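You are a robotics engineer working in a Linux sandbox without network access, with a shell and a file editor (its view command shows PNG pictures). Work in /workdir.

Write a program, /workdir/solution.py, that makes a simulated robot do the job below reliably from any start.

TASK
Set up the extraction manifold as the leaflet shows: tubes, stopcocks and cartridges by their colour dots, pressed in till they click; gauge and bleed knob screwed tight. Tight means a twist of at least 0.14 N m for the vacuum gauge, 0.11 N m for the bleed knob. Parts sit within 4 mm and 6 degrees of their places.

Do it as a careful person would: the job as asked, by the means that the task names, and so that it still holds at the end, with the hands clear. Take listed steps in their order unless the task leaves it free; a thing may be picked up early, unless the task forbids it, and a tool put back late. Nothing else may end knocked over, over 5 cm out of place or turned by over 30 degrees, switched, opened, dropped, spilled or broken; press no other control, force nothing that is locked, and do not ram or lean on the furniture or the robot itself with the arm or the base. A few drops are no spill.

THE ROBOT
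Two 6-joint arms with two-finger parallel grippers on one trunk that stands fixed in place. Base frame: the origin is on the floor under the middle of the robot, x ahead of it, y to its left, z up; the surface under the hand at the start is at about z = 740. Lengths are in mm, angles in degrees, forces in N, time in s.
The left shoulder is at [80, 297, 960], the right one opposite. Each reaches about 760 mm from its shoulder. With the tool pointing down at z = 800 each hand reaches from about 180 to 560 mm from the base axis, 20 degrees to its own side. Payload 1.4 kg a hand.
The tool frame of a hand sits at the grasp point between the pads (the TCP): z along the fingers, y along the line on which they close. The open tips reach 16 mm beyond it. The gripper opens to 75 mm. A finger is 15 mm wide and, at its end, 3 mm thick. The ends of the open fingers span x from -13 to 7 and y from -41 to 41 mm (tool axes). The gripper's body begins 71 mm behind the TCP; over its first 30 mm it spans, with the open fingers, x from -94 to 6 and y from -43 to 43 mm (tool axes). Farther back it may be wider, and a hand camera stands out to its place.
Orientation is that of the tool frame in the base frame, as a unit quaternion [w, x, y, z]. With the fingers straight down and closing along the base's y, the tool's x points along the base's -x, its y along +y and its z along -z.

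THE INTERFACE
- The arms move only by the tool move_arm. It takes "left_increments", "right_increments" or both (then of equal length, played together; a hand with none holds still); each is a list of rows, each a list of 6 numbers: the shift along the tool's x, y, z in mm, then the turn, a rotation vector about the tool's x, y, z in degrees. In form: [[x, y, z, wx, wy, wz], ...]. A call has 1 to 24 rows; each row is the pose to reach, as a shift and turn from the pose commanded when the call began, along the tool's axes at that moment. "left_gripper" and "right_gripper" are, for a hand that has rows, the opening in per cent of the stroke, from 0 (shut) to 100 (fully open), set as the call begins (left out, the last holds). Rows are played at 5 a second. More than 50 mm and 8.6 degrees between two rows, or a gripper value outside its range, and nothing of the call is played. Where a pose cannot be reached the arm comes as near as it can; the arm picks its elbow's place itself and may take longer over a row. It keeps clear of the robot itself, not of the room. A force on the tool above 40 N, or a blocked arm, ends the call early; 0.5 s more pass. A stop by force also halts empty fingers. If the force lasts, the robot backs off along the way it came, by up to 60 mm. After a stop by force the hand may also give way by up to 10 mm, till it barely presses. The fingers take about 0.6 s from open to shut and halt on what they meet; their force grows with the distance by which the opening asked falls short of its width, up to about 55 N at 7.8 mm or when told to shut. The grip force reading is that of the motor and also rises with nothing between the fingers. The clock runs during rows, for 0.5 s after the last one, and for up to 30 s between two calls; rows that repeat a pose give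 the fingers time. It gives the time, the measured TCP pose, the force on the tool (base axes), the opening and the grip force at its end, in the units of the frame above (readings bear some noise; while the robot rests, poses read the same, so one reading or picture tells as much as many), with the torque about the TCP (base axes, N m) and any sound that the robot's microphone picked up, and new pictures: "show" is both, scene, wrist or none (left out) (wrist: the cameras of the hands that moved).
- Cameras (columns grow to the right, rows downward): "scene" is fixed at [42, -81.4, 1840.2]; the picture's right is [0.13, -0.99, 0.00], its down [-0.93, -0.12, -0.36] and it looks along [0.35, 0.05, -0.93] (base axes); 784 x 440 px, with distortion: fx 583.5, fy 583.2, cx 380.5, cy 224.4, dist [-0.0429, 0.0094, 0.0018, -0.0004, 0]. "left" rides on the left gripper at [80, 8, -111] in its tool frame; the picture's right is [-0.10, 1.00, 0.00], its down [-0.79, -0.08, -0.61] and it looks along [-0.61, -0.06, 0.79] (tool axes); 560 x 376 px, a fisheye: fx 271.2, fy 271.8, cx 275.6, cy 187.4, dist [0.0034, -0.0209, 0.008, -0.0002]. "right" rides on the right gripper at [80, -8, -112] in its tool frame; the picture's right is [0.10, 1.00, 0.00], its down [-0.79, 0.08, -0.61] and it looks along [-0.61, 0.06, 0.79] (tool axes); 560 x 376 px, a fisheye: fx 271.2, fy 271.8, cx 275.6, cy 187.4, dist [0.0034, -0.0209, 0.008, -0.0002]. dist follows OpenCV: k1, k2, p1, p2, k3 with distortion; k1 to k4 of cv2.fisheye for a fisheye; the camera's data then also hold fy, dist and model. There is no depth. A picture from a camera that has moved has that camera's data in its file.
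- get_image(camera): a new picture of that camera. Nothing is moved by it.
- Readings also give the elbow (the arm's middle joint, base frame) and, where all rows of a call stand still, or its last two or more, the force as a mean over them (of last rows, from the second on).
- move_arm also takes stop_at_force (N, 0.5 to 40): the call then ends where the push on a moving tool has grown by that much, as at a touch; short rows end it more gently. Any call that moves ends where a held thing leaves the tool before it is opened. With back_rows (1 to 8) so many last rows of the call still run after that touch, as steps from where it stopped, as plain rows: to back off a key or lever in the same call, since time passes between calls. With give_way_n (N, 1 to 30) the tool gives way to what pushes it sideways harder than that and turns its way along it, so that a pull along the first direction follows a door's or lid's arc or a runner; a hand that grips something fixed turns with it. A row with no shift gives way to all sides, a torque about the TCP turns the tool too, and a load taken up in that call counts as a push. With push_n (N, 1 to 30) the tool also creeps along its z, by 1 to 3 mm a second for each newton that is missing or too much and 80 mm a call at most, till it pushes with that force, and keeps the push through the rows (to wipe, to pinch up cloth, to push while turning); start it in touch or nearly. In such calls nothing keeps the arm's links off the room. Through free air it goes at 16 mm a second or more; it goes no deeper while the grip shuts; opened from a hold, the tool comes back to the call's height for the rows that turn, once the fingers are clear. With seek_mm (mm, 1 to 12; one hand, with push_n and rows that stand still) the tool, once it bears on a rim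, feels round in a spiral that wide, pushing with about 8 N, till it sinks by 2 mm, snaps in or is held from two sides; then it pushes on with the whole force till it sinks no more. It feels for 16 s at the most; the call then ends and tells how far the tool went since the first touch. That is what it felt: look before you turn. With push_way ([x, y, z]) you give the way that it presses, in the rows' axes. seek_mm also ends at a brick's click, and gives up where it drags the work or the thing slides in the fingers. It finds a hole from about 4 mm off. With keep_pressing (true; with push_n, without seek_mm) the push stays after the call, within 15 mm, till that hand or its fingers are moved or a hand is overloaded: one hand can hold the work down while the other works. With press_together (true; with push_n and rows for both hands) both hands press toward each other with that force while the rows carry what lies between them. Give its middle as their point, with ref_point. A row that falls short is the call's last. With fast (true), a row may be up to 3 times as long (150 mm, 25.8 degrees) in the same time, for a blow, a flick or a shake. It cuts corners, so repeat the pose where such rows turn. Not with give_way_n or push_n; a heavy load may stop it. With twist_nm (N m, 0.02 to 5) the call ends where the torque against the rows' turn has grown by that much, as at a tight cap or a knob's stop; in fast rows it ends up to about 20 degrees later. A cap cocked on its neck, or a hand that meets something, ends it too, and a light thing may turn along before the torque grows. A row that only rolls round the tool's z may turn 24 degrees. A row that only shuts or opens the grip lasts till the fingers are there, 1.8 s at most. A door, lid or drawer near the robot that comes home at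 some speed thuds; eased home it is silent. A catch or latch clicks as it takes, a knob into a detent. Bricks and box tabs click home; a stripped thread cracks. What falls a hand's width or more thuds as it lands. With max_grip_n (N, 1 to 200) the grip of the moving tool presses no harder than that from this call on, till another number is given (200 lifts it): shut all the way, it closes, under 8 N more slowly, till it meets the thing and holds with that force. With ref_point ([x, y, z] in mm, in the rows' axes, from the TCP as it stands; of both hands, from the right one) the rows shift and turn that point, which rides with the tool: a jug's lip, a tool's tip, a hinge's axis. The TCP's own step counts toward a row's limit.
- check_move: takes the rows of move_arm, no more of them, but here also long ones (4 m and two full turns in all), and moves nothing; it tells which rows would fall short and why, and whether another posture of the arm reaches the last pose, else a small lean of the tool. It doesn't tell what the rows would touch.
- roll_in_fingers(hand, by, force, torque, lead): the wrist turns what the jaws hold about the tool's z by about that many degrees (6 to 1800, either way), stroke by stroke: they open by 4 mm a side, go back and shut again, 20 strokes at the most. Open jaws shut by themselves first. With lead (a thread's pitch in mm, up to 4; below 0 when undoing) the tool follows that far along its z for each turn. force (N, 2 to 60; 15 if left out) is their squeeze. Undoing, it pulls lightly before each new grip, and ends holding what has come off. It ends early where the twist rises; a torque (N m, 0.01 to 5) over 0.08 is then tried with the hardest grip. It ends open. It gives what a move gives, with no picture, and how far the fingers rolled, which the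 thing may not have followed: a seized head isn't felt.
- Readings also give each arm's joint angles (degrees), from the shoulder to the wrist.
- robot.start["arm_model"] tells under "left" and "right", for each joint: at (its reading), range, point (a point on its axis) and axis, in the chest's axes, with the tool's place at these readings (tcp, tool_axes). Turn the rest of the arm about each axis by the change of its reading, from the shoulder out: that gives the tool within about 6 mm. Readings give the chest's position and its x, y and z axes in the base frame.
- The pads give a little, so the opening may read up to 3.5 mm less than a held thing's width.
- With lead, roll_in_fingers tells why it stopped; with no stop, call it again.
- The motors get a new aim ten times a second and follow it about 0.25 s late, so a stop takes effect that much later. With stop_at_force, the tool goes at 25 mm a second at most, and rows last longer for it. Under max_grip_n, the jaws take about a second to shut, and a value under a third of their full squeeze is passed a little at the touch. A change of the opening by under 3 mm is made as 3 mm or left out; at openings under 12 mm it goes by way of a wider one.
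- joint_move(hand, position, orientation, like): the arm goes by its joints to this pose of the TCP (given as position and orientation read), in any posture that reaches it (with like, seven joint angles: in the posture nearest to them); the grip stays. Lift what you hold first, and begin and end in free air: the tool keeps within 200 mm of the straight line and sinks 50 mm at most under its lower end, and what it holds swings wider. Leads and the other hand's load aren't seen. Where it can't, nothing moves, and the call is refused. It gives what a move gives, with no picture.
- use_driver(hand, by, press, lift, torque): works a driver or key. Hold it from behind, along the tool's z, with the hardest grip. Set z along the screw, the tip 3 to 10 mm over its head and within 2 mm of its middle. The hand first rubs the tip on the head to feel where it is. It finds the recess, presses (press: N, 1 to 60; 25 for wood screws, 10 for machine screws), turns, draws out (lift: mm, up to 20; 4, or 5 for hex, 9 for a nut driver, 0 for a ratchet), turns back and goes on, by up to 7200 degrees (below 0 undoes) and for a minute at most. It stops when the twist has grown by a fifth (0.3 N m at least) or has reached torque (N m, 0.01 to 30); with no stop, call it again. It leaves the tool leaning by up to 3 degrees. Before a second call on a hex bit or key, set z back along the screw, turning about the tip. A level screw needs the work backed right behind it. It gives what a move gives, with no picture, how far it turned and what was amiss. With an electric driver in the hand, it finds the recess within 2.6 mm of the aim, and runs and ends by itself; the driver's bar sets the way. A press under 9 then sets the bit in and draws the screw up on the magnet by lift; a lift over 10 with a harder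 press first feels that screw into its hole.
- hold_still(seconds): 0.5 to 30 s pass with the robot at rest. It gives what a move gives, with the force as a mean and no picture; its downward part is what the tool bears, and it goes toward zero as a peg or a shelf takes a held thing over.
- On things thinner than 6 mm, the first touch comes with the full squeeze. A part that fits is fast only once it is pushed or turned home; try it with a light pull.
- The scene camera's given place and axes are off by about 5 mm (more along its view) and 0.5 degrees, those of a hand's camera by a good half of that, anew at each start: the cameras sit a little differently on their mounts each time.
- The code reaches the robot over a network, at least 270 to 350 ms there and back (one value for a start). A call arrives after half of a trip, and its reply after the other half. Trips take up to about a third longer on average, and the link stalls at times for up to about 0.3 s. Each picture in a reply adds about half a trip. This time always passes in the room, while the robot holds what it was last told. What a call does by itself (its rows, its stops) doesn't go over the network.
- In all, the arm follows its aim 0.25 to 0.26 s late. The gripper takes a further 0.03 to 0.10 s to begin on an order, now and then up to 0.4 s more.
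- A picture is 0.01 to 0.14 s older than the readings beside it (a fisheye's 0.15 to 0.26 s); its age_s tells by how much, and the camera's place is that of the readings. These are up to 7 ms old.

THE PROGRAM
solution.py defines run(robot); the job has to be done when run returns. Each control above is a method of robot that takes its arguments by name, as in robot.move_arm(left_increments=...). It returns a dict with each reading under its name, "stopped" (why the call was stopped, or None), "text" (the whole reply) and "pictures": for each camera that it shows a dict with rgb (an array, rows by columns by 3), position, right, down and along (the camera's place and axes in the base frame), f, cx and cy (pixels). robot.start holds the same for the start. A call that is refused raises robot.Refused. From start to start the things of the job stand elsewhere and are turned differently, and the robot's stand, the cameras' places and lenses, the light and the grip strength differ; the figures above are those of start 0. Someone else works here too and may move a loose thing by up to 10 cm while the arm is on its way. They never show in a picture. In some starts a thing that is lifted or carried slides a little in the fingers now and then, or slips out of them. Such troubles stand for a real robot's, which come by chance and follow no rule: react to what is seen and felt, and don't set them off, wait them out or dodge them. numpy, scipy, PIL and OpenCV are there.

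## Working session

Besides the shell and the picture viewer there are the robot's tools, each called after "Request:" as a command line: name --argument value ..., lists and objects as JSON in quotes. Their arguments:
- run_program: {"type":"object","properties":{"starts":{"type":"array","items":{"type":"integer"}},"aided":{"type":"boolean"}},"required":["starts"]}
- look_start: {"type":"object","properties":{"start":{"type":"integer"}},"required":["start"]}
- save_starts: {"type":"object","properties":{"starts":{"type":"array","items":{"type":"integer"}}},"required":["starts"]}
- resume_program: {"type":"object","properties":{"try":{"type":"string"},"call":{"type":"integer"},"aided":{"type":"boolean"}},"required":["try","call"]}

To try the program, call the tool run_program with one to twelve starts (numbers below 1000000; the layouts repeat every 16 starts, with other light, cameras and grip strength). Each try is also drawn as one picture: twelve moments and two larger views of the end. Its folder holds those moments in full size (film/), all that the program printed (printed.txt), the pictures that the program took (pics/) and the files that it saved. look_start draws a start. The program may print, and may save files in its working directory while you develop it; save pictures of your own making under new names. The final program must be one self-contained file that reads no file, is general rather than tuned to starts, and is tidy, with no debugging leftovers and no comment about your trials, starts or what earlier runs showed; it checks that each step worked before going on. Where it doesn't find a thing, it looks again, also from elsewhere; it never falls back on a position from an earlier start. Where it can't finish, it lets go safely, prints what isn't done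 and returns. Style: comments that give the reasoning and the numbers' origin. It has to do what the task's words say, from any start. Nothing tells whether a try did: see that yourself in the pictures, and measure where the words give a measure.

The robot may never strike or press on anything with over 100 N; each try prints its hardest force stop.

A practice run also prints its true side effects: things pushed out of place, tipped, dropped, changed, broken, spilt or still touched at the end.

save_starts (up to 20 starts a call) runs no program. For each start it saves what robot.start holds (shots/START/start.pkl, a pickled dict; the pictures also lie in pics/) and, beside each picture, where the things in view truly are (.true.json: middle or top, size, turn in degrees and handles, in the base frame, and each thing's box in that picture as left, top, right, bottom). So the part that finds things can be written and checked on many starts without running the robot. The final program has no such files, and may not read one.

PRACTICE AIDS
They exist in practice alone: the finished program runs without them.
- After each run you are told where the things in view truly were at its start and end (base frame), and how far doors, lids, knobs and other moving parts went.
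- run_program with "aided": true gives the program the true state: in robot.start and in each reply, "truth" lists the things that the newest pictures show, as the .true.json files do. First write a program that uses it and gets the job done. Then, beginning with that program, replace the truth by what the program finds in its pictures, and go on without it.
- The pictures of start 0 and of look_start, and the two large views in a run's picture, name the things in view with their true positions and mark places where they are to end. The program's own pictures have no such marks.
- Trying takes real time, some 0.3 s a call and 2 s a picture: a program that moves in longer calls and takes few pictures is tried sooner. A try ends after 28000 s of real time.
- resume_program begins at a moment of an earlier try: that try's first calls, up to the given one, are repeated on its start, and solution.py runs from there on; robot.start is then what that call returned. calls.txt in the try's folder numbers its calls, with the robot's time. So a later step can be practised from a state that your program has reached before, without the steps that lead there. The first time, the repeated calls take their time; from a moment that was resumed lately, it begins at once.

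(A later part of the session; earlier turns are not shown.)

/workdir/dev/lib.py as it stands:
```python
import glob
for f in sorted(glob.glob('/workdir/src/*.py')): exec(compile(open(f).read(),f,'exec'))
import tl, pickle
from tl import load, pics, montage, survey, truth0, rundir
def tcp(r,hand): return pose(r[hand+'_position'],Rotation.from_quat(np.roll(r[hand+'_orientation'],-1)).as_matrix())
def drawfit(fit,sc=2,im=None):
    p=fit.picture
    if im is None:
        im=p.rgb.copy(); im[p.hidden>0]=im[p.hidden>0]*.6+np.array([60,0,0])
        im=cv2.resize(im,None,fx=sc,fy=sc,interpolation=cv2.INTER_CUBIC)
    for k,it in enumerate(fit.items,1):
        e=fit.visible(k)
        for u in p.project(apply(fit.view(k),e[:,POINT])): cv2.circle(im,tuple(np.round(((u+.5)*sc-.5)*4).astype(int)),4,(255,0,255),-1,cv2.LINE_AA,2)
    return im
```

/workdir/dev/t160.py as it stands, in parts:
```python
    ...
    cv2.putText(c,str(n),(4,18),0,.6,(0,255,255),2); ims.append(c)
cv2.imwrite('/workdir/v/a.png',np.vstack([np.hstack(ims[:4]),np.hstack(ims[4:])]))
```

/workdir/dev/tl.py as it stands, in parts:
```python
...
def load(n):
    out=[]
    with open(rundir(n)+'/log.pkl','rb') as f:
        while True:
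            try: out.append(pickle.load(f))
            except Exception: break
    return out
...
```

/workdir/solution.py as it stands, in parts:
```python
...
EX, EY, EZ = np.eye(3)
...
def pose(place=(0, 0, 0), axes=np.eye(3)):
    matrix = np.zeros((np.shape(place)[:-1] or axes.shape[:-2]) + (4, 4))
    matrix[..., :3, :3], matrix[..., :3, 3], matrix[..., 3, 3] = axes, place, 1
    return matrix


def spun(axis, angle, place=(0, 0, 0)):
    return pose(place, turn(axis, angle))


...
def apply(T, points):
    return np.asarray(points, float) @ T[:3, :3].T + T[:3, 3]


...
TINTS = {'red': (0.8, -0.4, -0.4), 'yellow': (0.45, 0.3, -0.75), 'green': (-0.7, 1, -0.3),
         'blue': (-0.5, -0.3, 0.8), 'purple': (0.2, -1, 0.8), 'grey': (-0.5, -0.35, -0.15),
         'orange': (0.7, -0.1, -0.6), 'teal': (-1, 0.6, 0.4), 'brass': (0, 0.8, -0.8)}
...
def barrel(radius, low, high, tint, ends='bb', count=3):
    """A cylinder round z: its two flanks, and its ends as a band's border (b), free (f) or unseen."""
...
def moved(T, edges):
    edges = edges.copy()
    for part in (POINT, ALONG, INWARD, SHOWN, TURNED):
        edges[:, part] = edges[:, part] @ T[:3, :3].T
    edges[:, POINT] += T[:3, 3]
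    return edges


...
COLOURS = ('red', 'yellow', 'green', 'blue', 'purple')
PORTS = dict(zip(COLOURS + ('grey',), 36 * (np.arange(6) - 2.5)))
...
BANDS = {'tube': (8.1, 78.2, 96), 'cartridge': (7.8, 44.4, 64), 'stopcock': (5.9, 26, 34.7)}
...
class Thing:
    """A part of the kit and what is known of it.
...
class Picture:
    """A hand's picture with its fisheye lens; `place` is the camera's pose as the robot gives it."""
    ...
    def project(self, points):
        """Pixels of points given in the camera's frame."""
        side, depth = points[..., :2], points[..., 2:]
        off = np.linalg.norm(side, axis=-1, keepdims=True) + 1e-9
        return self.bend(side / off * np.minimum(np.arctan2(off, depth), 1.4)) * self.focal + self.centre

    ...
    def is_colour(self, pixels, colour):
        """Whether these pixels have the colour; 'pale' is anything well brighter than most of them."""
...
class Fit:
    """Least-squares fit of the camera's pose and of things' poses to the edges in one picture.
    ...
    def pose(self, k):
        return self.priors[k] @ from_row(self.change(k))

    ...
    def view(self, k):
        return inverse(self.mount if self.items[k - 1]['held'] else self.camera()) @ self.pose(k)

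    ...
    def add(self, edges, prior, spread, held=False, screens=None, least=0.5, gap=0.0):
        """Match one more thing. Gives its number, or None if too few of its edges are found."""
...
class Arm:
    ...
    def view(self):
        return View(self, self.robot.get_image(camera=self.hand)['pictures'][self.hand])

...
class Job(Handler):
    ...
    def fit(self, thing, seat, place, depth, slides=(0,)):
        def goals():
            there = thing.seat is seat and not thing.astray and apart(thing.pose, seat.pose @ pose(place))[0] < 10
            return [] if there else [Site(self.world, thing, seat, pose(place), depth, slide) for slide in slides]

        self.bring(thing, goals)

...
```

```bash
cd /workdir; cat src/*.py > solution.py; python -m py_compile solution.py; rm -rf __pycache__ src_047; cp -r src src_047; cp solution.py dev/final_047.py; diff dev/final_045.py solution.py | grep -c '^[<>]'; grep -c -i "harness\|development" solution.py
```

```text
22
0
```

Request:
run_program --starts '[204,205,206,207,208,209,210,211,212,213,214,215]'

```text
start 204: the program ran to its end; ended at 1616 s after 781 calls; force stops 0; side effects: none; picture: runs/047_start204/film.png
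truly, at the start (base frame, mm): manifold rack middle [441.0, -376.0, 794.0], turned -81.0 degrees; manifold lid middle [606.0, -191.0, 761.0], turned 98.0 degrees; red collection tube middle [522.0, 210.0, 794.0], turned -64.0 degrees; yellow collection tube middle [559.0, 135.0, 794.0], turned -64.0 degrees; green collection tube middle [484.0, 285.0, 794.0], turned -64.0 degrees; blue collection tube middle [540.0, 172.0, 794.0], turned -64.0 degrees; purple collection tube middle [503.0, 248.0, 794.0], turned -64.0 degrees; red stopcock middle [452.0, 128.0, 779.0], turned -64.0 degrees; red extraction cartridge middle [460.0, 226.0, 781.0], turned -64.0 degrees; yellow stopcock middle [395.0, 241.0, 779.0], turned -64.0 degrees; yellow extraction cartridge middle [497.0, 151.0, 781.0], turned -64.0 degrees; green stopcock middle [470.0, 91.0, 779.0], turned -64.0 degrees; green extraction cartridge middle [479.0, 189.0, 781.0], turned -64.0 degrees; blue stopcock middle [414.0, 203.0, 779.0], turned -64.0 degrees; blue extraction cartridge middle [516.0, 113.0, 781.0], turned -64.0 degrees; purple stopcock middle [433.0, 166.0, 779.0], turned -64.0 degrees
truly, at the end (base frame, mm): manifold rack middle [482.0, -116.0, 804.0], turned -87.0 degrees; manifold lid middle [481.0, -118.0, 865.0], turned -87.0 degrees; red collection tube middle [477.0, -26.0, 804.0], turned -128.0 degrees; red stopcock middle [473.0, -28.0, 896.0], turned -89.0 degrees; red extraction cartridge middle [478.0, -27.0, 942.0], turned -108.0 degrees; yellow stopcock middle [475.0, -64.0, 896.0], turned -87.0 degrees; yellow extraction cartridge middle [478.0, -63.0, 942.0], turned -91.0 degrees; green stopcock middle [477.0, -100.0, 896.0], turned -90.0 degrees; green extraction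 cartridge middle [480.0, -99.0, 942.0], turned -137.0 degrees; blue stopcock middle [478.0, -136.0, 896.0], turned -86.0 degrees; blue extraction cartridge middle [482.0, -135.0, 942.0], turned -138.0 degrees; purple stopcock middle [480.0, -172.0, 896.0], turned -87.0 degrees; purple extraction cartridge middle [483.0, -172.0, 942.0], turned 43.0 degrees; blanking stopper middle [485.0, -207.0, 892.0], turned -48.0 degrees; vacuum gauge middle [385.0, -89.0, 786.0], turned 60.0 degrees; bleed knob middle [388.0, -153.0, 780.0], turned 100.0 degrees

start 205: the program ran to its end; ended at 1607 s after 788 calls; force stops 0; side effects: none; picture: runs/047_start205/film.png
truly, at the start (base frame, mm): manifold rack middle [407.0, -270.0, 794.0], turned -80.0 degrees; manifold lid middle [566.0, -225.0, 761.0], turned -110.0 degrees; red collection tube middle [461.0, 364.0, 794.0], turned -88.0 degrees; yellow collection tube middle [464.0, 280.0, 794.0], turned -88.0 degrees; green collection tube middle [457.0, 448.0, 794.0], turned -88.0 degrees; blue collection tube middle [462.0, 322.0, 794.0], turned -88.0 degrees; purple collection tube middle [459.0, 406.0, 794.0], turned -88.0 degrees; red stopcock middle [363.0, 318.0, 779.0], turned -88.0 degrees; red extraction cartridge middle [411.0, 404.0, 781.0], turned -88.0 degrees; yellow stopcock middle [358.0, 444.0, 779.0], turned -88.0 degrees; yellow extraction cartridge middle [414.0, 320.0, 781.0], turned -88.0 degrees; green stopcock middle [365.0, 276.0, 779.0], turned -88.0 degrees; green extraction cartridge middle [413.0, 362.0, 781.0], turned -88.0 degrees; blue stopcock middle [360.0, 402.0, 779.0], turned -88.0 degrees; blue extraction cartridge middle [416.0, 278.0, 781.0], turned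 -88.0 degrees; purple stopcock middle [361.0, 360.0, 779.0], turned -88.0 degrees
truly, at the end (base frame, mm): manifold rack middle [458.0, 72.0, 804.0], turned -84.0 degrees; manifold lid middle [457.0, 72.0, 865.0], turned -85.0 degrees; red collection tube middle [451.0, 161.0, 804.0], turned -174.0 degrees; red stopcock middle [446.0, 161.0, 896.0], turned -85.0 degrees; red extraction cartridge middle [450.0, 161.0, 942.0], turned -166.0 degrees; yellow stopcock middle [449.0, 126.0, 896.0], turned -86.0 degrees; yellow extraction cartridge middle [452.0, 125.0, 942.0], turned -151.0 degrees; green stopcock middle [452.0, 90.0, 896.0], turned -84.0 degrees; green extraction cartridge middle [455.0, 90.0, 942.0], turned -146.0 degrees; blue stopcock middle [455.0, 54.0, 896.0], turned -84.0 degrees; blue extraction cartridge middle [458.0, 54.0, 942.0], turned -146.0 degrees; purple stopcock middle [458.0, 18.0, 896.0], turned -84.0 degrees; purple extraction cartridge middle [461.0, 18.0, 942.0], turned 9.0 degrees; blanking stopper middle [465.0, -18.0, 891.0], turned -136.0 degrees; vacuum gauge middle [362.0, 96.0, 786.0], turned -144.0 degrees; bleed knob middle [368.0, 32.0, 780.0], turned -150.0 degrees

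start 206: the program ran to its end; ended at 1597 s after 744 calls; force stops 0; side effects: none; picture: runs/047_start206/film.png
truly, at the start (base frame, mm): manifold rack middle [469.0, -501.0, 794.0], turned -71.0 degrees; manifold lid middle [687.0, -449.0, 761.0], turned 46.0 degrees; red collection tube middle [546.0, 224.0, 794.0], turned -88.0 degrees; yellow collection tube middle [549.0, 140.0, 794.0], turned -88.0 degrees; green collection tube middle [542.0, 308.0, 794.0], turned -88.0 degrees; blue collection tube middle [547.0, 182.0, 794.0], turned -88.0 degrees; purple collection tube middle [544.0, 266.0, 794.0], turned -88.0 degrees; red stopcock middle [448.0, 178.0, 779.0], turned -88.0 degrees; red extraction cartridge middle [496.0, 264.0, 781.0], turned -88.0 degrees; yellow stopcock middle [443.0, 304.0, 779.0], turned -88.0 degrees; yellow extraction cartridge middle [499.0, 180.0, 781.0], turned -88.0 degrees; green stopcock middle [450.0, 137.0, 779.0], turned -88.0 degrees; green extraction cartridge middle [498.0, 222.0, 781.0], turned -88.0 degrees; blue stopcock middle [445.0, 262.0, 779.0], turned -88.0 degrees; blue extraction cartridge middle [501.0, 139.0, 781.0], turned -88.0 degrees; purple stopcock middle [446.0, 220.0, 779.0], turned -88.0 degrees
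truly, at the end (base frame, mm): manifold rack middle [511.0, -85.0, 804.0], turned -84.0 degrees; manifold lid middle [510.0, -86.0, 865.0], turned -83.0 degrees; red collection tube middle [502.0, 5.0, 804.0], turned -154.0 degrees; red stopcock middle [497.0, 3.0, 896.0], turned -83.0 degrees; red extraction cartridge middle [501.0, 2.0, 942.0], turned -133.0 degrees; yellow stopcock middle [501.0, -33.0, 896.0], turned -82.0 degrees; yellow extraction cartridge middle [504.0, -32.0, 942.0], turned -109.0 degrees; green stopcock middle [505.0, -69.0, 896.0], turned -83.0 degrees; green extraction cartridge middle [508.0, -68.0, 942.0], turned -135.0 degrees; blue stopcock middle [509.0, -104.0, 896.0], turned -84.0 degrees; blue extraction cartridge middle [512.0, -104.0, 942.0], turned -134.0 degrees; purple stopcock middle [513.0, -140.0, 896.0], turned -84.0 degrees; purple extraction cartridge middle [516.0, -140.0, 942.0], turned 114.0 degrees; blanking stopper middle [520.0, -176.0, 891.0], turned -105.0 degrees; vacuum gauge middle [413.0, -64.0, 786.0], turned -54.0 degrees; bleed knob middle [421.0, -128.0, 780.0], turned -89.0 degrees

start 207: the program ran to its end; ended at 1926 s after 937 calls; force stops 0; side effects: none; picture: runs/047_start207/film.png
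truly, at the start (base frame, mm): manifold rack middle [344.0, -433.0, 794.0], turned 95.0 degrees; manifold lid middle [516.0, -518.0, 761.0], turned 87.0 degrees; red collection tube middle [335.0, 123.0, 794.0], turned -122.0 degrees; yellow collection tube middle [290.0, 52.0, 794.0], turned -122.0 degrees; green collection tube middle [379.0, 194.0, 794.0], turned -122.0 degrees; blue collection tube middle [312.0, 87.0, 794.0], turned -122.0 degrees; purple collection tube middle [357.0, 159.0, 794.0], turned -122.0 degrees; red stopcock middle [228.0, 140.0, 779.0], turned -122.0 degrees; red extraction cartridge middle [316.0, 184.0, 781.0], turned -122.0 degrees; yellow stopcock middle [295.0, 247.0, 779.0], turned -122.0 degrees; yellow extraction cartridge middle [272.0, 113.0, 781.0], turned -122.0 degrees; green stopcock middle [206.0, 105.0, 779.0], turned -122.0 degrees; green extraction cartridge middle [294.0, 149.0, 781.0], turned -122.0 degrees; blue stopcock middle [273.0, 211.0, 779.0], turned -122.0 degrees; blue extraction cartridge middle [249.0, 78.0, 781.0], turned -122.0 degrees; purple stopcock middle [251.0, 176.0, 779.0], turned -122.0 degrees
truly, at the end (base frame, mm): manifold rack middle [394.0, -180.0, 804.0], turned -92.0 degrees; manifold lid middle [393.0, -180.0, 865.0], turned -92.0 degrees; red collection tube middle [397.0, -89.0, 804.0], turned -92.0 degrees; red stopcock middle [393.0, -90.0, 896.0], turned -95.0 degrees; red extraction cartridge middle [397.0, -92.0, 942.0], turned -157.0 degrees; yellow stopcock middle [392.0, -126.0, 896.0], turned -91.0 degrees; yellow extraction cartridge middle [395.0, -126.0, 942.0], turned -107.0 degrees; green stopcock middle [390.0, -162.0, 896.0], turned -92.0 degrees; green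 extraction cartridge middle [394.0, -162.0, 942.0], turned -102.0 degrees; blue stopcock middle [389.0, -198.0, 896.0], turned -93.0 degrees; blue extraction cartridge middle [392.0, -198.0, 942.0], turned -112.0 degrees; purple stopcock middle [388.0, -234.0, 896.0], turned -91.0 degrees; purple extraction cartridge middle [391.0, -234.0, 942.0], turned 24.0 degrees; blanking stopper middle [390.0, -270.0, 891.0], turned -121.0 degrees; vacuum gauge middle [300.0, -145.0, 786.0], turned 1.0 degrees; bleed knob middle [298.0, -209.0, 780.0], turned -14.0 degrees

start 208: the program ran to its end; ended at 1611 s after 729 calls; force stops 0; side effects: none; picture: runs/047_start208/film.png
truly, at the start (base frame, mm): manifold rack middle [443.0, -416.0, 794.0], turned -66.0 degrees; manifold lid middle [598.0, -369.0, 761.0], turned -98.0 degrees; red collection tube middle [439.0, 209.0, 794.0], turned -87.0 degrees; yellow collection tube middle [444.0, 125.0, 794.0], turned -87.0 degrees; green collection tube middle [434.0, 293.0, 794.0], turned -87.0 degrees; blue collection tube middle [441.0, 167.0, 794.0], turned -87.0 degrees; purple collection tube middle [436.0, 251.0, 794.0], turned -87.0 degrees; red stopcock middle [342.0, 161.0, 779.0], turned -87.0 degrees; red extraction cartridge middle [388.0, 248.0, 781.0], turned -87.0 degrees; yellow stopcock middle [335.0, 287.0, 779.0], turned -87.0 degrees; yellow extraction cartridge middle [393.0, 164.0, 781.0], turned -87.0 degrees; green stopcock middle [345.0, 119.0, 779.0], turned -87.0 degrees; green extraction cartridge middle [391.0, 206.0, 781.0], turned -87.0 degrees; blue stopcock middle [337.0, 245.0, 779.0], turned -87.0 degrees; blue extraction cartridge middle [396.0, 123.0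, 781.0], turned -87.0 degrees; purple stopcock middle [340.0, 203.0, 779.0], turned -87.0 degrees
truly, at the end (base frame, mm): manifold rack middle [471.0, -86.0, 804.0], turned -85.0 degrees; manifold lid middle [470.0, -85.0, 865.0], turned -85.0 degrees; red stopcock middle [458.0, 4.0, 896.0], turned -82.0 degrees; red extraction cartridge middle [462.0, 3.0, 942.0], turned -135.0 degrees; yellow stopcock middle [461.0, -32.0, 896.0], turned -83.0 degrees; yellow extraction cartridge middle [465.0, -31.0, 942.0], turned -125.0 degrees; green stopcock middle [465.0, -67.0, 896.0], turned -86.0 degrees; green extraction cartridge middle [468.0, -67.0, 942.0], turned -136.0 degrees; blue stopcock middle [468.0, -103.0, 896.0], turned -84.0 degrees; blue extraction cartridge middle [471.0, -103.0, 942.0], turned -135.0 degrees; purple stopcock middle [471.0, -139.0, 896.0], turned -84.0 degrees; purple extraction cartridge middle [475.0, -139.0, 942.0], turned 161.0 degrees; blanking stopper middle [478.0, -175.0, 891.0], turned -125.0 degrees; vacuum gauge middle [374.0, -62.0, 786.0], turned -8.0 degrees; bleed knob middle [380.0, -125.0, 780.0], turned -16.0 degrees; gauge holder middle [308.0, -286.0, 748.0], turned -85.0 degrees

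start 209: the program ran to its end; ended at 1850 s after 950 calls; force stops 0; side effects: none; picture: runs/047_start209/film.png
truly, at the start (base frame, mm): manifold rack middle [404.0, -276.0, 794.0], turned 4.0 degrees; manifold lid middle [564.0, -378.0, 761.0], turned -172.0 degrees; red collection tube middle [377.0, 203.0, 794.0], turned -95.0 degrees; yellow collection tube middle [369.0, 119.0, 794.0], turned -95.0 degrees; green collection tube middle [385.0, 286.0, 794.0], turned -95.0 degrees; blue collection tube middle [373.0, 161.0, 794.0], turned -95.0 degrees; purple collection tube middle [381.0, 245.0, 794.0], turned -95.0 degrees; red stopcock middle [275.0, 170.0, 779.0], turned -95.0 degrees; red extraction cartridge middle [334.0, 249.0, 781.0], turned -95.0 degrees; yellow stopcock middle [287.0, 296.0, 779.0], turned -95.0 degrees; yellow extraction cartridge middle [326.0, 166.0, 781.0], turned -95.0 degrees; green stopcock middle [271.0, 129.0, 779.0], turned -95.0 degrees; green extraction cartridge middle [330.0, 207.0, 781.0], turned -95.0 degrees; blue stopcock middle [283.0, 254.0, 779.0], turned -95.0 degrees; blue extraction cartridge middle [322.0, 124.0, 781.0], turned -95.0 degrees; purple stopcock middle [279.0, 212.0, 779.0], turned -95.0 degrees
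truly, at the end (base frame, mm): manifold rack middle [407.0, -87.0, 804.0], turned -87.0 degrees; manifold lid middle [407.0, -89.0, 865.0], turned -86.0 degrees; red collection tube middle [402.0, 2.0, 804.0], turned -166.0 degrees; red stopcock middle [398.0, 0.0, 896.0], turned -85.0 degrees; red extraction cartridge middle [401.0, 0.0, 942.0], turned -147.0 degrees; yellow stopcock middle [400.0, -36.0, 896.0], turned -85.0 degrees; yellow extraction cartridge middle [403.0, -35.0, 942.0], turned -140.0 degrees; green stopcock middle [402.0, -71.0, 896.0], turned -88.0 degrees; green extraction cartridge middle [406.0, -71.0, 942.0], turned -144.0 degrees; blue stopcock middle [404.0, -107.0, 896.0], turned -89.0 degrees; blue extraction cartridge middle [408.0, -107.0, 942.0], turned -79.0 degrees; purple stopcock middle [407.0, -143.0, 896.0], turned -88.0 degrees; purple extraction cartridge middle [410.0, -143.0, 943.0], turned 121.0 degrees; blanking stopper middle [412.0, -179.0, 891.0], turned -142.0 degrees; vacuum gauge middle [311.0, -63.0, 786.0], turned 64.0 degrees; bleed knob middle [315.0, -127.0, 780.0], turned 72.0 degrees

start 210: the program ran to its end; ended at 1603 s after 778 calls; force stops 0; side effects: none; picture: runs/047_start210/film.png
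truly, at the start (base frame, mm): manifold rack middle [392.0, -434.0, 794.0], turned -84.0 degrees; manifold lid middle [640.0, -442.0, 761.0], turned 157.0 degrees; red collection tube middle [532.0, 219.0, 794.0], turned -70.0 degrees; yellow collection tube middle [561.0, 140.0, 794.0], turned -70.0 degrees; green collection tube middle [504.0, 298.0, 794.0], turned -70.0 degrees; blue collection tube middle [547.0, 180.0, 794.0], turned -70.0 degrees; purple collection tube middle [518.0, 259.0, 794.0], turned -70.0 degrees; red stopcock middle [453.0, 146.0, 779.0], turned -70.0 degrees; red extraction cartridge middle [473.0, 242.0, 781.0], turned -70.0 degrees; yellow stopcock middle [411.0, 264.0, 779.0], turned -70.0 degrees; yellow extraction cartridge middle [502.0, 163.0, 781.0], turned -70.0 degrees; green stopcock middle [468.0, 106.0, 779.0], turned -70.0 degrees; green extraction cartridge middle [487.0, 203.0, 781.0], turned -70.0 degrees; blue stopcock middle [425.0, 225.0, 779.0], turned -70.0 degrees; blue extraction cartridge middle [516.0, 124.0, 781.0], turned -70.0 degrees; purple stopcock middle [439.0, 185.0, 779.0], turned -70.0 degrees
truly, at the end (base frame, mm): manifold rack middle [469.0, -113.0, 804.0], turned -97.0 degrees; manifold lid middle [467.0, -111.0, 865.0], turned -97.0 degrees; red collection tube middle [480.0, -24.0, 804.0], turned -59.0 degrees; red stopcock middle [475.0, -22.0, 896.0], turned -96.0 degrees; red extraction cartridge middle [478.0, -23.0, 942.0], turned -120.0 degrees; yellow stopcock middle [471.0, -57.0, 896.0], turned -97.0 degrees; yellow extraction cartridge middle [474.0, -58.0, 942.0], turned -104.0 degrees; green stopcock middle [466.0, -93.0, 896.0], turned -98.0 degrees; green extraction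 cartridge middle [470.0, -93.0, 942.0], turned -143.0 degrees; blue stopcock middle [462.0, -129.0, 896.0], turned -97.0 degrees; blue extraction cartridge middle [465.0, -129.0, 942.0], turned -142.0 degrees; purple stopcock middle [458.0, -164.0, 896.0], turned -97.0 degrees; purple extraction cartridge middle [461.0, -165.0, 942.0], turned 145.0 degrees; blanking stopper middle [456.0, -201.0, 891.0], turned -46.0 degrees; vacuum gauge middle [379.0, -67.0, 786.0], turned 117.0 degrees; bleed knob middle [371.0, -130.0, 780.0], turned -151.0 degrees

start 211: the program ran to its end; ended at 1676 s after 799 calls; force stops 0; side effects: none; picture: runs/047_start211/film.png
truly, at the start (base frame, mm): manifold rack middle [409.0, -432.0, 794.0], turned 2.0 degrees; manifold lid middle [599.0, -384.0, 761.0], turned -95.0 degrees; red collection tube middle [586.0, 179.0, 794.0], turned -107.0 degrees; yellow collection tube middle [562.0, 99.0, 794.0], turned -107.0 degrees; green collection tube middle [611.0, 259.0, 794.0], turned -107.0 degrees; blue collection tube middle [574.0, 139.0, 794.0], turned -107.0 degrees; purple collection tube middle [599.0, 219.0, 794.0], turned -107.0 degrees; red stopcock middle [479.0, 168.0, 779.0], turned -107.0 degrees; red extraction cartridge middle [553.0, 233.0, 781.0], turned -107.0 degrees; yellow stopcock middle [516.0, 288.0, 779.0], turned -107.0 degrees; yellow extraction cartridge middle [528.0, 153.0, 781.0], turned -107.0 degrees; green stopcock middle [467.0, 128.0, 779.0], turned -107.0 degrees; green extraction cartridge middle [540.0, 193.0, 781.0], turned -107.0 degrees; blue stopcock middle [504.0, 248.0, 779.0], turned -107.0 degrees; blue extraction cartridge middle [516.0, 113.0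, 781.0], turned -107.0 degrees; purple stopcock middle [491.0, 208.0, 779.0], turned -107.0 degrees
truly, at the end (base frame, mm): manifold rack middle [529.0, -109.0, 804.0], turned -90.0 degrees; manifold lid middle [528.0, -111.0, 865.0], turned -90.0 degrees; red collection tube middle [530.0, -19.0, 804.0], turned -134.0 degrees; red stopcock middle [525.0, -21.0, 896.0], turned -90.0 degrees; red extraction cartridge middle [528.0, -20.0, 942.0], turned -148.0 degrees; yellow stopcock middle [525.0, -57.0, 896.0], turned -89.0 degrees; yellow extraction cartridge middle [529.0, -57.0, 942.0], turned -135.0 degrees; green stopcock middle [525.0, -93.0, 896.0], turned -91.0 degrees; green extraction cartridge middle [528.0, -93.0, 942.0], turned -146.0 degrees; blue stopcock middle [525.0, -129.0, 896.0], turned -88.0 degrees; blue extraction cartridge middle [528.0, -129.0, 942.0], turned -136.0 degrees; purple stopcock middle [525.0, -165.0, 896.0], turned -90.0 degrees; purple extraction cartridge middle [529.0, -165.0, 942.0], turned 67.0 degrees; blanking stopper middle [529.0, -201.0, 891.0], turned -139.0 degrees; vacuum gauge middle [435.0, -79.0, 786.0], turned -27.0 degrees; bleed knob middle [435.0, -143.0, 780.0], turned -135.0 degrees

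start 212: the program ran to its end; ended at 1658 s after 791 calls; force stops 0; side effects: none; picture: runs/047_start212/film.png
truly, at the start (base frame, mm): manifold rack middle [405.0, -302.0, 794.0], turned -91.0 degrees; manifold lid middle [579.0, -323.0, 761.0], turned 62.0 degrees; red collection tube middle [465.0, 335.0, 794.0], turned -81.0 degrees; yellow collection tube middle [478.0, 252.0, 794.0], turned -81.0 degrees; green collection tube middle [452.0, 418.0, 794.0], turned -81.0 degrees; blue collection tube middle [471.0, 294.0, 794.0], turned -81.0 degrees; purple collection tube middle [458.0, 377.0, 794.0], turned -81.0 degrees; red stopcock middle [373.0, 279.0, 779.0], turned -81.0 degrees; red extraction cartridge middle [411.0, 369.0, 781.0], turned -81.0 degrees; yellow stopcock middle [354.0, 403.0, 779.0], turned -81.0 degrees; yellow extraction cartridge middle [424.0, 286.0, 781.0], turned -81.0 degrees; green stopcock middle [380.0, 237.0, 779.0], turned -81.0 degrees; green extraction cartridge middle [417.0, 328.0, 781.0], turned -81.0 degrees; blue stopcock middle [360.0, 362.0, 779.0], turned -81.0 degrees; blue extraction cartridge middle [430.0, 245.0, 781.0], turned -81.0 degrees; purple stopcock middle [367.0, 320.0, 779.0], turned -81.0 degrees
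truly, at the end (base frame, mm): manifold rack middle [507.0, 6.0, 804.0], turned -91.0 degrees; manifold lid middle [505.0, 6.0, 865.0], turned -91.0 degrees; red collection tube middle [510.0, 95.0, 804.0], turned -177.0 degrees; red stopcock middle [504.0, 96.0, 896.0], turned -90.0 degrees; red extraction cartridge middle [508.0, 95.0, 942.0], turned -152.0 degrees; yellow stopcock middle [503.0, 60.0, 896.0], turned -90.0 degrees; yellow extraction cartridge middle [507.0, 59.0, 942.0], turned -141.0 degrees; green stopcock middle [502.0, 24.0, 896.0], turned -90.0 degrees; green extraction cartridge middle [506.0, 23.0, 942.0], turned -157.0 degrees; blue stopcock middle [502.0, -12.0, 896.0], turned -91.0 degrees; blue extraction cartridge middle [505.0, -12.0, 942.0], turned -147.0 degrees; purple stopcock middle [501.0, -48.0, 896.0], turned -90.0 degrees; purple extraction cartridge middle [504.0, -48.0, 942.0], turned 91.0 degrees; blanking stopper middle [504.0, -84.0, 891.0], turned -120.0 degrees; vacuum gauge middle [414.0, 40.0, 786.0], turned 155.0 degrees; bleed knob middle [412.0, -24.0, 780.0], turned -118.0 degrees

start 213: the program ran to its end; ended at 1672 s after 808 calls; force stops 0; side effects: none; picture: runs/047_start213/film.png
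truly, at the start (base frame, mm): manifold rack middle [279.0, -475.0, 794.0], turned -33.0 degrees; manifold lid middle [500.0, -504.0, 761.0], turned -112.0 degrees; red collection tube middle [539.0, 254.0, 794.0], turned -70.0 degrees; yellow collection tube middle [568.0, 175.0, 794.0], turned -70.0 degrees; green collection tube middle [511.0, 333.0, 794.0], turned -70.0 degrees; blue collection tube middle [554.0, 215.0, 794.0], turned -70.0 degrees; purple collection tube middle [525.0, 294.0, 794.0], turned -70.0 degrees; red stopcock middle [460.0, 181.0, 779.0], turned -70.0 degrees; red extraction cartridge middle [480.0, 277.0, 781.0], turned -70.0 degrees; yellow stopcock middle [417.0, 299.0, 779.0], turned -70.0 degrees; yellow extraction cartridge middle [509.0, 198.0, 781.0], turned -70.0 degrees; green stopcock middle [475.0, 141.0, 779.0], turned -70.0 degrees; green extraction cartridge middle [494.0, 238.0, 781.0], turned -70.0 degrees; blue stopcock middle [432.0, 260.0, 779.0], turned -70.0 degrees; blue extraction cartridge middle [523.0, 5.0, 749.0], turned 172.0 degrees; purple stopcock middle [446.0, 220.0, 779.0], turned -70.0 degrees
truly, at the end (base frame, mm): manifold rack middle [407.0, -95.0, 804.0], turned -96.0 degrees; manifold lid middle [408.0, -95.0, 865.0], turned -96.0 degrees; red collection tube middle [417.0, -7.0, 804.0], turned -157.0 degrees; red stopcock middle [415.0, -6.0, 896.0], turned -97.0 degrees; red extraction cartridge middle [419.0, -7.0, 942.0], turned -136.0 degrees; yellow stopcock middle [411.0, -42.0, 896.0], turned -95.0 degrees; yellow extraction cartridge middle [414.0, -42.0, 942.0], turned -127.0 degrees; green stopcock middle [407.0, -77.0, 896.0], turned -95.0 degrees; green extraction cartridge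 middle [410.0, -78.0, 942.0], turned -157.0 degrees; blue stopcock middle [403.0, -113.0, 896.0], turned -96.0 degrees; blue extraction cartridge middle [406.0, -114.0, 942.0], turned 60.0 degrees; purple stopcock middle [399.0, -149.0, 896.0], turned -96.0 degrees; purple extraction cartridge middle [402.0, -149.0, 942.0], turned -121.0 degrees; blanking stopper middle [398.0, -185.0, 891.0], turned -107.0 degrees; vacuum gauge middle [319.0, -53.0, 786.0], turned 127.0 degrees; bleed knob middle [311.0, -116.0, 780.0], turned 60.0 degrees

start 214: the program ran to its end; ended at 1701 s after 772 calls; force stops 0; side effects: none; picture: runs/047_start214/film.png
truly, at the start (base frame, mm): manifold rack middle [433.0, -443.0, 794.0], turned -96.0 degrees; manifold lid middle [640.0, -531.0, 761.0], turned -144.0 degrees; red collection tube middle [506.0, 160.0, 794.0], turned -77.0 degrees; yellow collection tube middle [525.0, 78.0, 794.0], turned -77.0 degrees; green collection tube middle [487.0, 242.0, 794.0], turned -77.0 degrees; blue collection tube middle [516.0, 119.0, 794.0], turned -77.0 degrees; purple collection tube middle [497.0, 201.0, 794.0], turned -77.0 degrees; red stopcock middle [419.0, 97.0, 779.0], turned -77.0 degrees; red extraction cartridge middle [450.0, 190.0, 781.0], turned -77.0 degrees; yellow stopcock middle [391.0, 219.0, 779.0], turned -77.0 degrees; yellow extraction cartridge middle [469.0, 108.0, 781.0], turned -77.0 degrees; green stopcock middle [428.0, 56.0, 779.0], turned -77.0 degrees; green extraction cartridge middle [459.0, 149.0, 781.0], turned -77.0 degrees; blue stopcock middle [400.0, 178.0, 779.0], turned -77.0 degrees; blue extraction cartridge middle [478.0, 67.0, 781.0], turned -77.0 degrees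; purple stopcock middle [409.0, 138.0, 779.0], turned -77.0 degrees
truly, at the end (base frame, mm): manifold rack middle [485.0, -174.0, 804.0], turned -92.0 degrees; manifold lid middle [485.0, -173.0, 865.0], turned -92.0 degrees; red collection tube middle [488.0, -83.0, 804.0], turned -42.0 degrees; red stopcock middle [485.0, -83.0, 896.0], turned -93.0 degrees; red extraction cartridge middle [490.0, -84.0, 942.0], turned -120.0 degrees; yellow stopcock middle [484.0, -119.0, 896.0], turned -92.0 degrees; yellow extraction cartridge middle [487.0, -119.0, 942.0], turned -98.0 degrees; green stopcock middle [483.0, -155.0, 896.0], turned -93.0 degrees; green extraction cartridge middle [486.0, -155.0, 942.0], turned -126.0 degrees; blue stopcock middle [481.0, -191.0, 896.0], turned -93.0 degrees; blue extraction cartridge middle [485.0, -191.0, 942.0], turned -139.0 degrees; purple stopcock middle [480.0, -227.0, 896.0], turned -93.0 degrees; purple extraction cartridge middle [483.0, -227.0, 942.0], turned 129.0 degrees; blanking stopper middle [482.0, -263.0, 891.0], turned -119.0 degrees; vacuum gauge middle [393.0, -138.0, 786.0], turned 171.0 degrees; bleed knob middle [390.0, -202.0, 780.0], turned 37.0 degrees

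start 215: the program ran to its end; ended at 1785 s after 845 calls; force stops 0; side effects: none; picture: runs/047_start215/film.png
truly, at the start (base frame, mm): manifold rack middle [265.0, -474.0, 794.0], turned 167.0 degrees; manifold lid middle [463.0, -386.0, 761.0], turned -85.0 degrees; red collection tube middle [376.0, 185.0, 794.0], turned -117.0 degrees; yellow collection tube middle [338.0, 110.0, 794.0], turned -117.0 degrees; green collection tube middle [414.0, 260.0, 794.0], turned -117.0 degrees; blue collection tube middle [357.0, 147.0, 794.0], turned -117.0 degrees; purple collection tube middle [395.0, 222.0, 794.0], turned -117.0 degrees; red stopcock middle [268.0, 192.0, 779.0], turned -117.0 degrees; red extraction cartridge middle [352.0, 244.0, 781.0], turned -117.0 degrees; yellow stopcock middle [325.0, 305.0, 779.0], turned -117.0 degrees; yellow extraction cartridge middle [314.0, 169.0, 781.0], turned -117.0 degrees; green stopcock middle [250.0, 155.0, 779.0], turned -117.0 degrees; green extraction cartridge middle [333.0, 206.0, 781.0], turned -117.0 degrees; blue stopcock middle [306.0, 267.0, 779.0], turned -117.0 degrees; blue extraction cartridge middle [295.0, 131.0, 781.0], turned -117.0 degrees; purple stopcock middle [287.0, 230.0, 779.0], turned -117.0 degrees
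truly, at the end (base frame, mm): manifold rack middle [416.0, -119.0, 804.0], turned -92.0 degrees; manifold lid middle [414.0, -121.0, 865.0], turned -92.0 degrees; red collection tube middle [420.0, -29.0, 804.0], turned 168.0 degrees; red stopcock middle [414.0, -31.0, 896.0], turned -90.0 degrees; red extraction cartridge middle [418.0, -32.0, 942.0], turned -165.0 degrees; yellow stopcock middle [413.0, -67.0, 896.0], turned -91.0 degrees; yellow extraction cartridge middle [416.0, -67.0, 942.0], turned -109.0 degrees; green stopcock middle [411.0, -103.0, 896.0], turned -92.0 degrees; green extraction cartridge middle [415.0, -103.0, 942.0], turned -157.0 degrees; blue stopcock middle [410.0, -139.0, 896.0], turned -91.0 degrees; blue extraction cartridge middle [413.0, -139.0, 942.0], turned -103.0 degrees; purple stopcock middle [409.0, -174.0, 896.0], turned -94.0 degrees; purple extraction cartridge middle [412.0, -175.0, 942.0], turned -142.0 degrees; blanking stopper middle [411.0, -211.0, 891.0], turned -177.0 degrees; vacuum gauge middle [323.0, -85.0, 786.0], turned 130.0 degrees; bleed knob middle [320.0, -148.0, 780.0], turned 8.0 degrees
```

```bash
cd /workdir/dev; cat ../runs/047_*/printed.txt | wc -c; cat > t162.py <<'E'
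import json,cv2,glob,os,numpy as np
from lib import *
R={204:(482,-116,-87),205:(458,72,-84),206:(511,-85,-84),207:(394,-180,-92),208:(471,-86,-85),209:(407,-87,-87),210:(469,-113,-97),211:(529,-109,-90),212:(507,6,-91),213:(407,-95,-96),214:(485,-174,-92),215:(416,-119,-92)}
ims=[]
for s,(x,y,a) in R.items():
    d=f'/workdir/runs/047_start{s}/'; T=spun(2,a,(x,y,750))
    fs=sorted([f for f in glob.glob(d+'pics/*.json') if not os.path.basename(f).startswith('000')],key=lambda f:int(os.path.basename(f).split('_')[0]))
    edges=np.vstack([Thing('rack').edges,moved(pose((0,0,-10)),Thing('tank').edges)]+[moved(pose((PORTS[c],0,4)),barrel(*BANDS['tube'],TINTS[c])) for c in COLOURS[1:]])
    best=(-1,)
    for f in fs[len(fs)*2//5:-28]:
        j=json.load(open(f)); im=cv2.imread(f[:-4]+'png'); j['rgb']=im[:,:,::-1].copy()
        if np.hypot(j['position'][0]-x,j['position'][1]-y)>330: continue
        p=Picture(j); fit=Fit(p,p.place,pose(),[6,6,6,2.5,2.5,2.5])
        if not fit.add(edges,T,[.1]*6,least=.35): continue
        V=fit.view(1); pts=np.array([(PORTS[c],0,91) for c in COLOURS[1:]])
        n=sum(p.is_colour(p.project(apply(V,q+np.outer((-4,0,4),EZ))),c).mean()>.5 for q,c in zip(pts,COLOURS[1:]))
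        if n>=best[0]: best=(n,f,im)
    print(s,best[0],os.path.basename(best[1]))
    c=cv2.resize(best[2][::-1,::-1][110:],None,fx=.9,fy=.9,interpolation=cv2.INTER_AREA); cv2.putText(c,str(s),(4,18),0,.6,(0,255,255),2); ims.append(c)
cv2.imwrite('/workdir/v/a.png',np.vstack([np.hstack(ims[i:i+3]) for i in range(0,12,3)]))
E
OMP_NUM_THREADS=1 timeout 400 python t162.py; cmp ../solution.py final_047.py && echo same
```

```text
0
204 2 481_right.json
205 2 413_left.json
206 2 352_left.json
207 1 527_left.json
208 3 423_right.json
209 1 540_left.json
210 4 404_left.json
211 3 475_right.json
212 2 438_left.json
213 3 459_left.json
214 2 468_right.json
215 1 501_left.json
same
```

View /workdir/v/a.png

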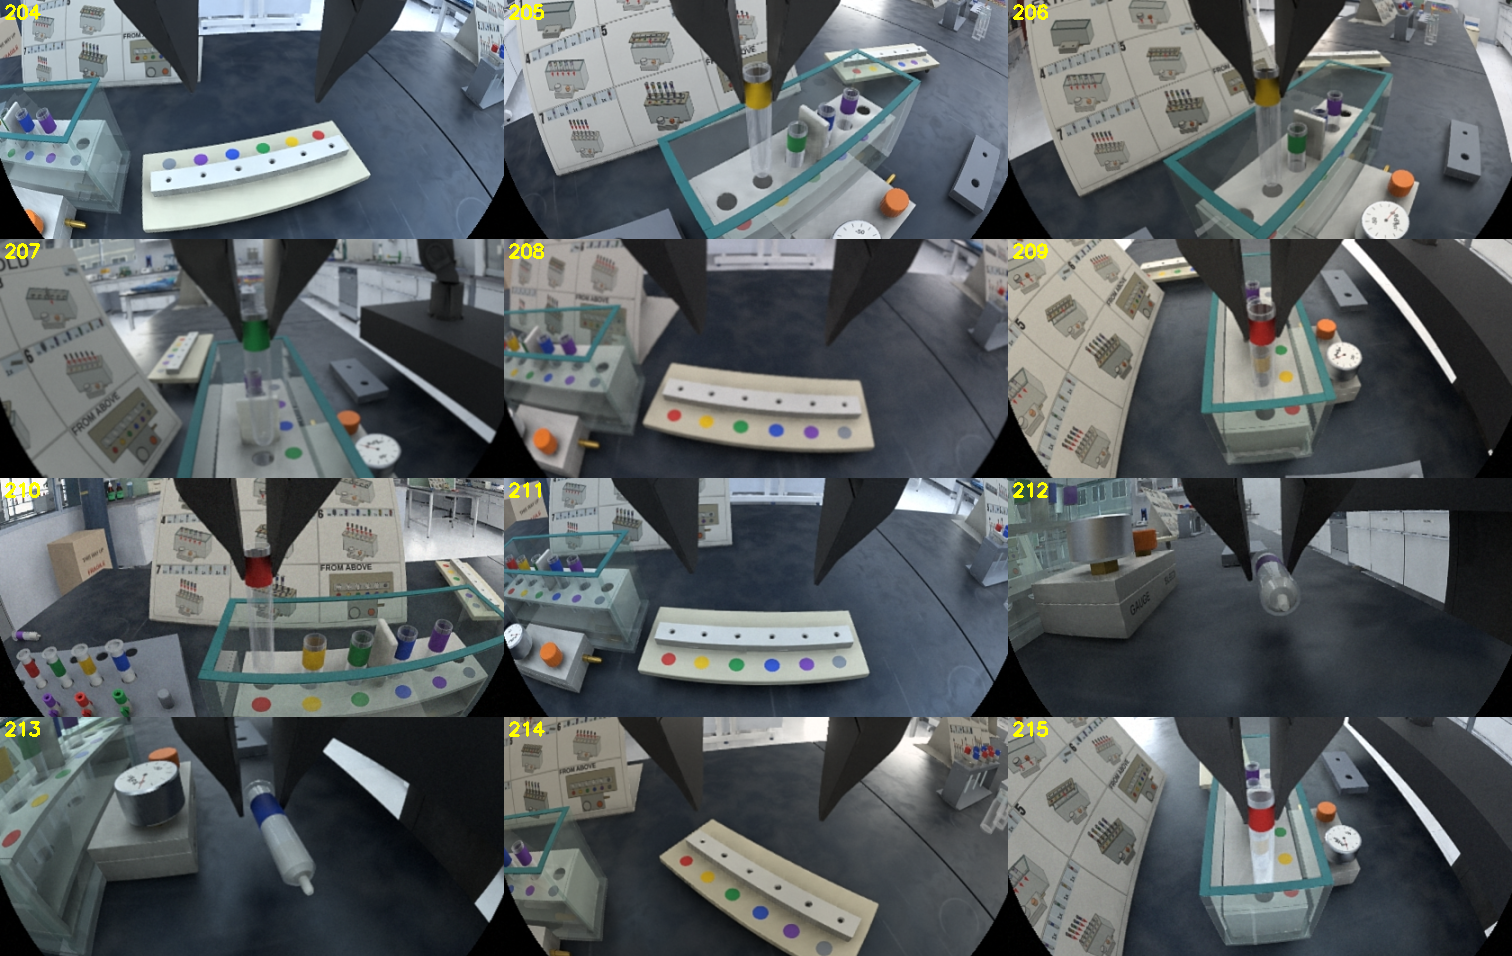

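```bash
cd /workdir && cmp solution.py dev/final_047.py && echo identical && python3 -m py_compile solution.py && wc -l solution.py && grep -nE "open\(|imread|imwrite|np\.load|np\.save|pickle|truth|TODO|DEBUG" solution.py | head; ls; ls -d */*047* 2>/dev/null | head -20
```

```text
identical
2614 solution.py
__pycache__
dev
pics
runs
shots
solution.py
src
src_023
src_024
src_026
src_027
src_030
src_034
src_036
src_039
src_040
src_041
src_045
src_047
start0
v
dev/final_047.py
runs/047_start204
runs/047_start205
runs/047_start206
runs/047_start207
runs/047_start208
runs/047_start209
runs/047_start210
runs/047_start211
runs/047_start212
runs/047_start213
runs/047_start214
runs/047_start215
```

```bash
cd /workdir && ls -t dev | head -20; ls -t /tmp/*.png /tmp/*.py 2>/dev/null | head
```

```text
t162.py
final_047.py
x17.py
e202.py
t161.py
t160.py
final_045.py
e201.py
dry.py
e200.py
t151.py
sol_041.py
t150.py
t169.py
t167.py
p3.py
t168.py
t166.py
a.txt
/tmp/e.py
/tmp/e1.py
```

```bash
cd /workdir && ls runs/047_start204; ls runs/047_start204/film; ls runs/047_start204/pics | grep -c png; ls runs/047_start204/pics | grep png | tr '\n' ' ' | head -c 3000; echo; head -5 runs/047_start204/calls.txt; for d in runs/047_*; do echo $d $(wc -l < $d/calls.txt) "$(cat $d/printed.txt | head -5)"; done; cat dev/t162.py
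```

```text
calls.txt
film
film.png
pics
printed.txt
solution.py
00_0s.png
01_42s.png
02_126s.png
03_181s.png
04_262s.png
05_367s.png
06_575s.png
07_794s.png
08_980s.png
09_1154s.png
10_1421s.png
11_1616s.png
117
000_left.png 000_right.png 000_scene.png 005_right.png 007_right.png 010_right.png 013_right.png 015_right.png 018_right.png 020_right.png 023_right.png 025_right.png 028_right.png 033_left.png 036_left.png 038_left.png 041_left.png 043_left.png 046_left.png 048_left.png 051_left.png 053_left.png 056_left.png 063_left.png 068_right.png 070_right.png 075_left.png 079_right.png 081_right.png 088_right.png 090_right.png 106_right.png 112_right.png 146_right.png 152_right.png 154_right.png 162_right.png 164_right.png 167_right.png 178_right.png 180_right.png 194_left.png 196_left.png 204_left.png 206_left.png 226_right.png 230_right.png 278_right.png 282_right.png 285_right.png 293_right.png 295_right.png 304_right.png 311_right.png 316_left.png 326_left.png 328_left.png 342_right.png 354_right.png 356_right.png 369_left.png 381_left.png 383_left.png 394_left.png 405_left.png 407_left.png 416_left.png 425_left.png 427_left.png 436_left.png 438_left.png 444_left.png 446_left.png 457_right.png 459_right.png 469_right.png 471_right.png 473_right.png 481_right.png 483_right.png 485_right.png 493_right.png 495_right.png 501_right.png 504_right.png 513_right.png 515_right.png 534_right.png 543_right.png 545_right.png 562_right.png 570_right.png 572_right.png 592_right.png 599_right.png 601_right.png 620_right.png 629_right.png 631_right.png 650_right.png 657_right.png 659_right.png 686_left.png 696_left.png 698_left.png 720_left.png 728_left.png 730_left.png 749_left.png 758_left.png 760_left.png 779_left.png 787_left.png 789_left.png 807_left.png 816_left.png 818_left.png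 
1 4.3 s move_arm
2 9.8 s move_arm
3 10.8 s move_arm
4 11.1 s get_image
5 14.7 s move_arm
runs/047_start204 781 
runs/047_start205 788 
runs/047_start206 744 
runs/047_start207 937 
runs/047_start208 729 
runs/047_start209 950 
runs/047_start210 778 
runs/047_start211 799 
runs/047_start212 791 
runs/047_start213 808 
runs/047_start214 772 
runs/047_start215 845 
import json,cv2,glob,os,numpy as np
from lib import *
R={204:(482,-116,-87),205:(458,72,-84),206:(511,-85,-84),207:(394,-180,-92),208:(471,-86,-85),209:(407,-87,-87),210:(469,-113,-97),211:(529,-109,-90),212:(507,6,-91),213:(407,-95,-96),214:(485,-174,-92),215:(416,-119,-92)}
ims=[]
for s,(x,y,a) in R.items():
    d=f'/workdir/runs/047_start{s}/'; T=spun(2,a,(x,y,750))
    fs=sorted([f for f in glob.glob(d+'pics/*.json') if not os.path.basename(f).startswith('000')],key=lambda f:int(os.path.basename(f).split('_')[0]))
    edges=np.vstack([Thing('rack').edges,moved(pose((0,0,-10)),Thing('tank').edges)]+[moved(pose((PORTS[c],0,4)),barrel(*BANDS['tube'],TINTS[c])) for c in COLOURS[1:]])
    best=(-1,)
    for f in fs[len(fs)*2//5:-28]:
        j=json.load(open(f)); im=cv2.imread(f[:-4]+'png'); j['rgb']=im[:,:,::-1].copy()
        if np.hypot(j['position'][0]-x,j['position'][1]-y)>330: continue
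        p=Picture(j); fit=Fit(p,p.place,pose(),[6,6,6,2.5,2.5,2.5])
        if not fit.add(edges,T,[.1]*6,least=.35): continue
        V=fit.view(1); pts=np.array([(PORTS[c],0,91) for c in COLOURS[1:]])
        n=sum(p.is_colour(p.project(apply(V,q+np.outer((-4,0,4),EZ))),c).mean()>.5 for q,c in zip(pts,COLOURS[1:]))
        if n>=best[0]: best=(n,f,im)
    print(s,best[0],os.path.basename(best[1]))
    c=cv2.resize(best[2][::-1,::-1][110:],None,fx=.9,fy=.9,interpolation=cv2.INTER_AREA); cv2.putText(c,str(s),(4,18),0,.6,(0,255,255),2); ims.append(c)
cv2.imwrite('/workdir/v/a.png',np.vstack([np.hstack(ims[i:i+3]) for i in range(0,12,3)]))
```

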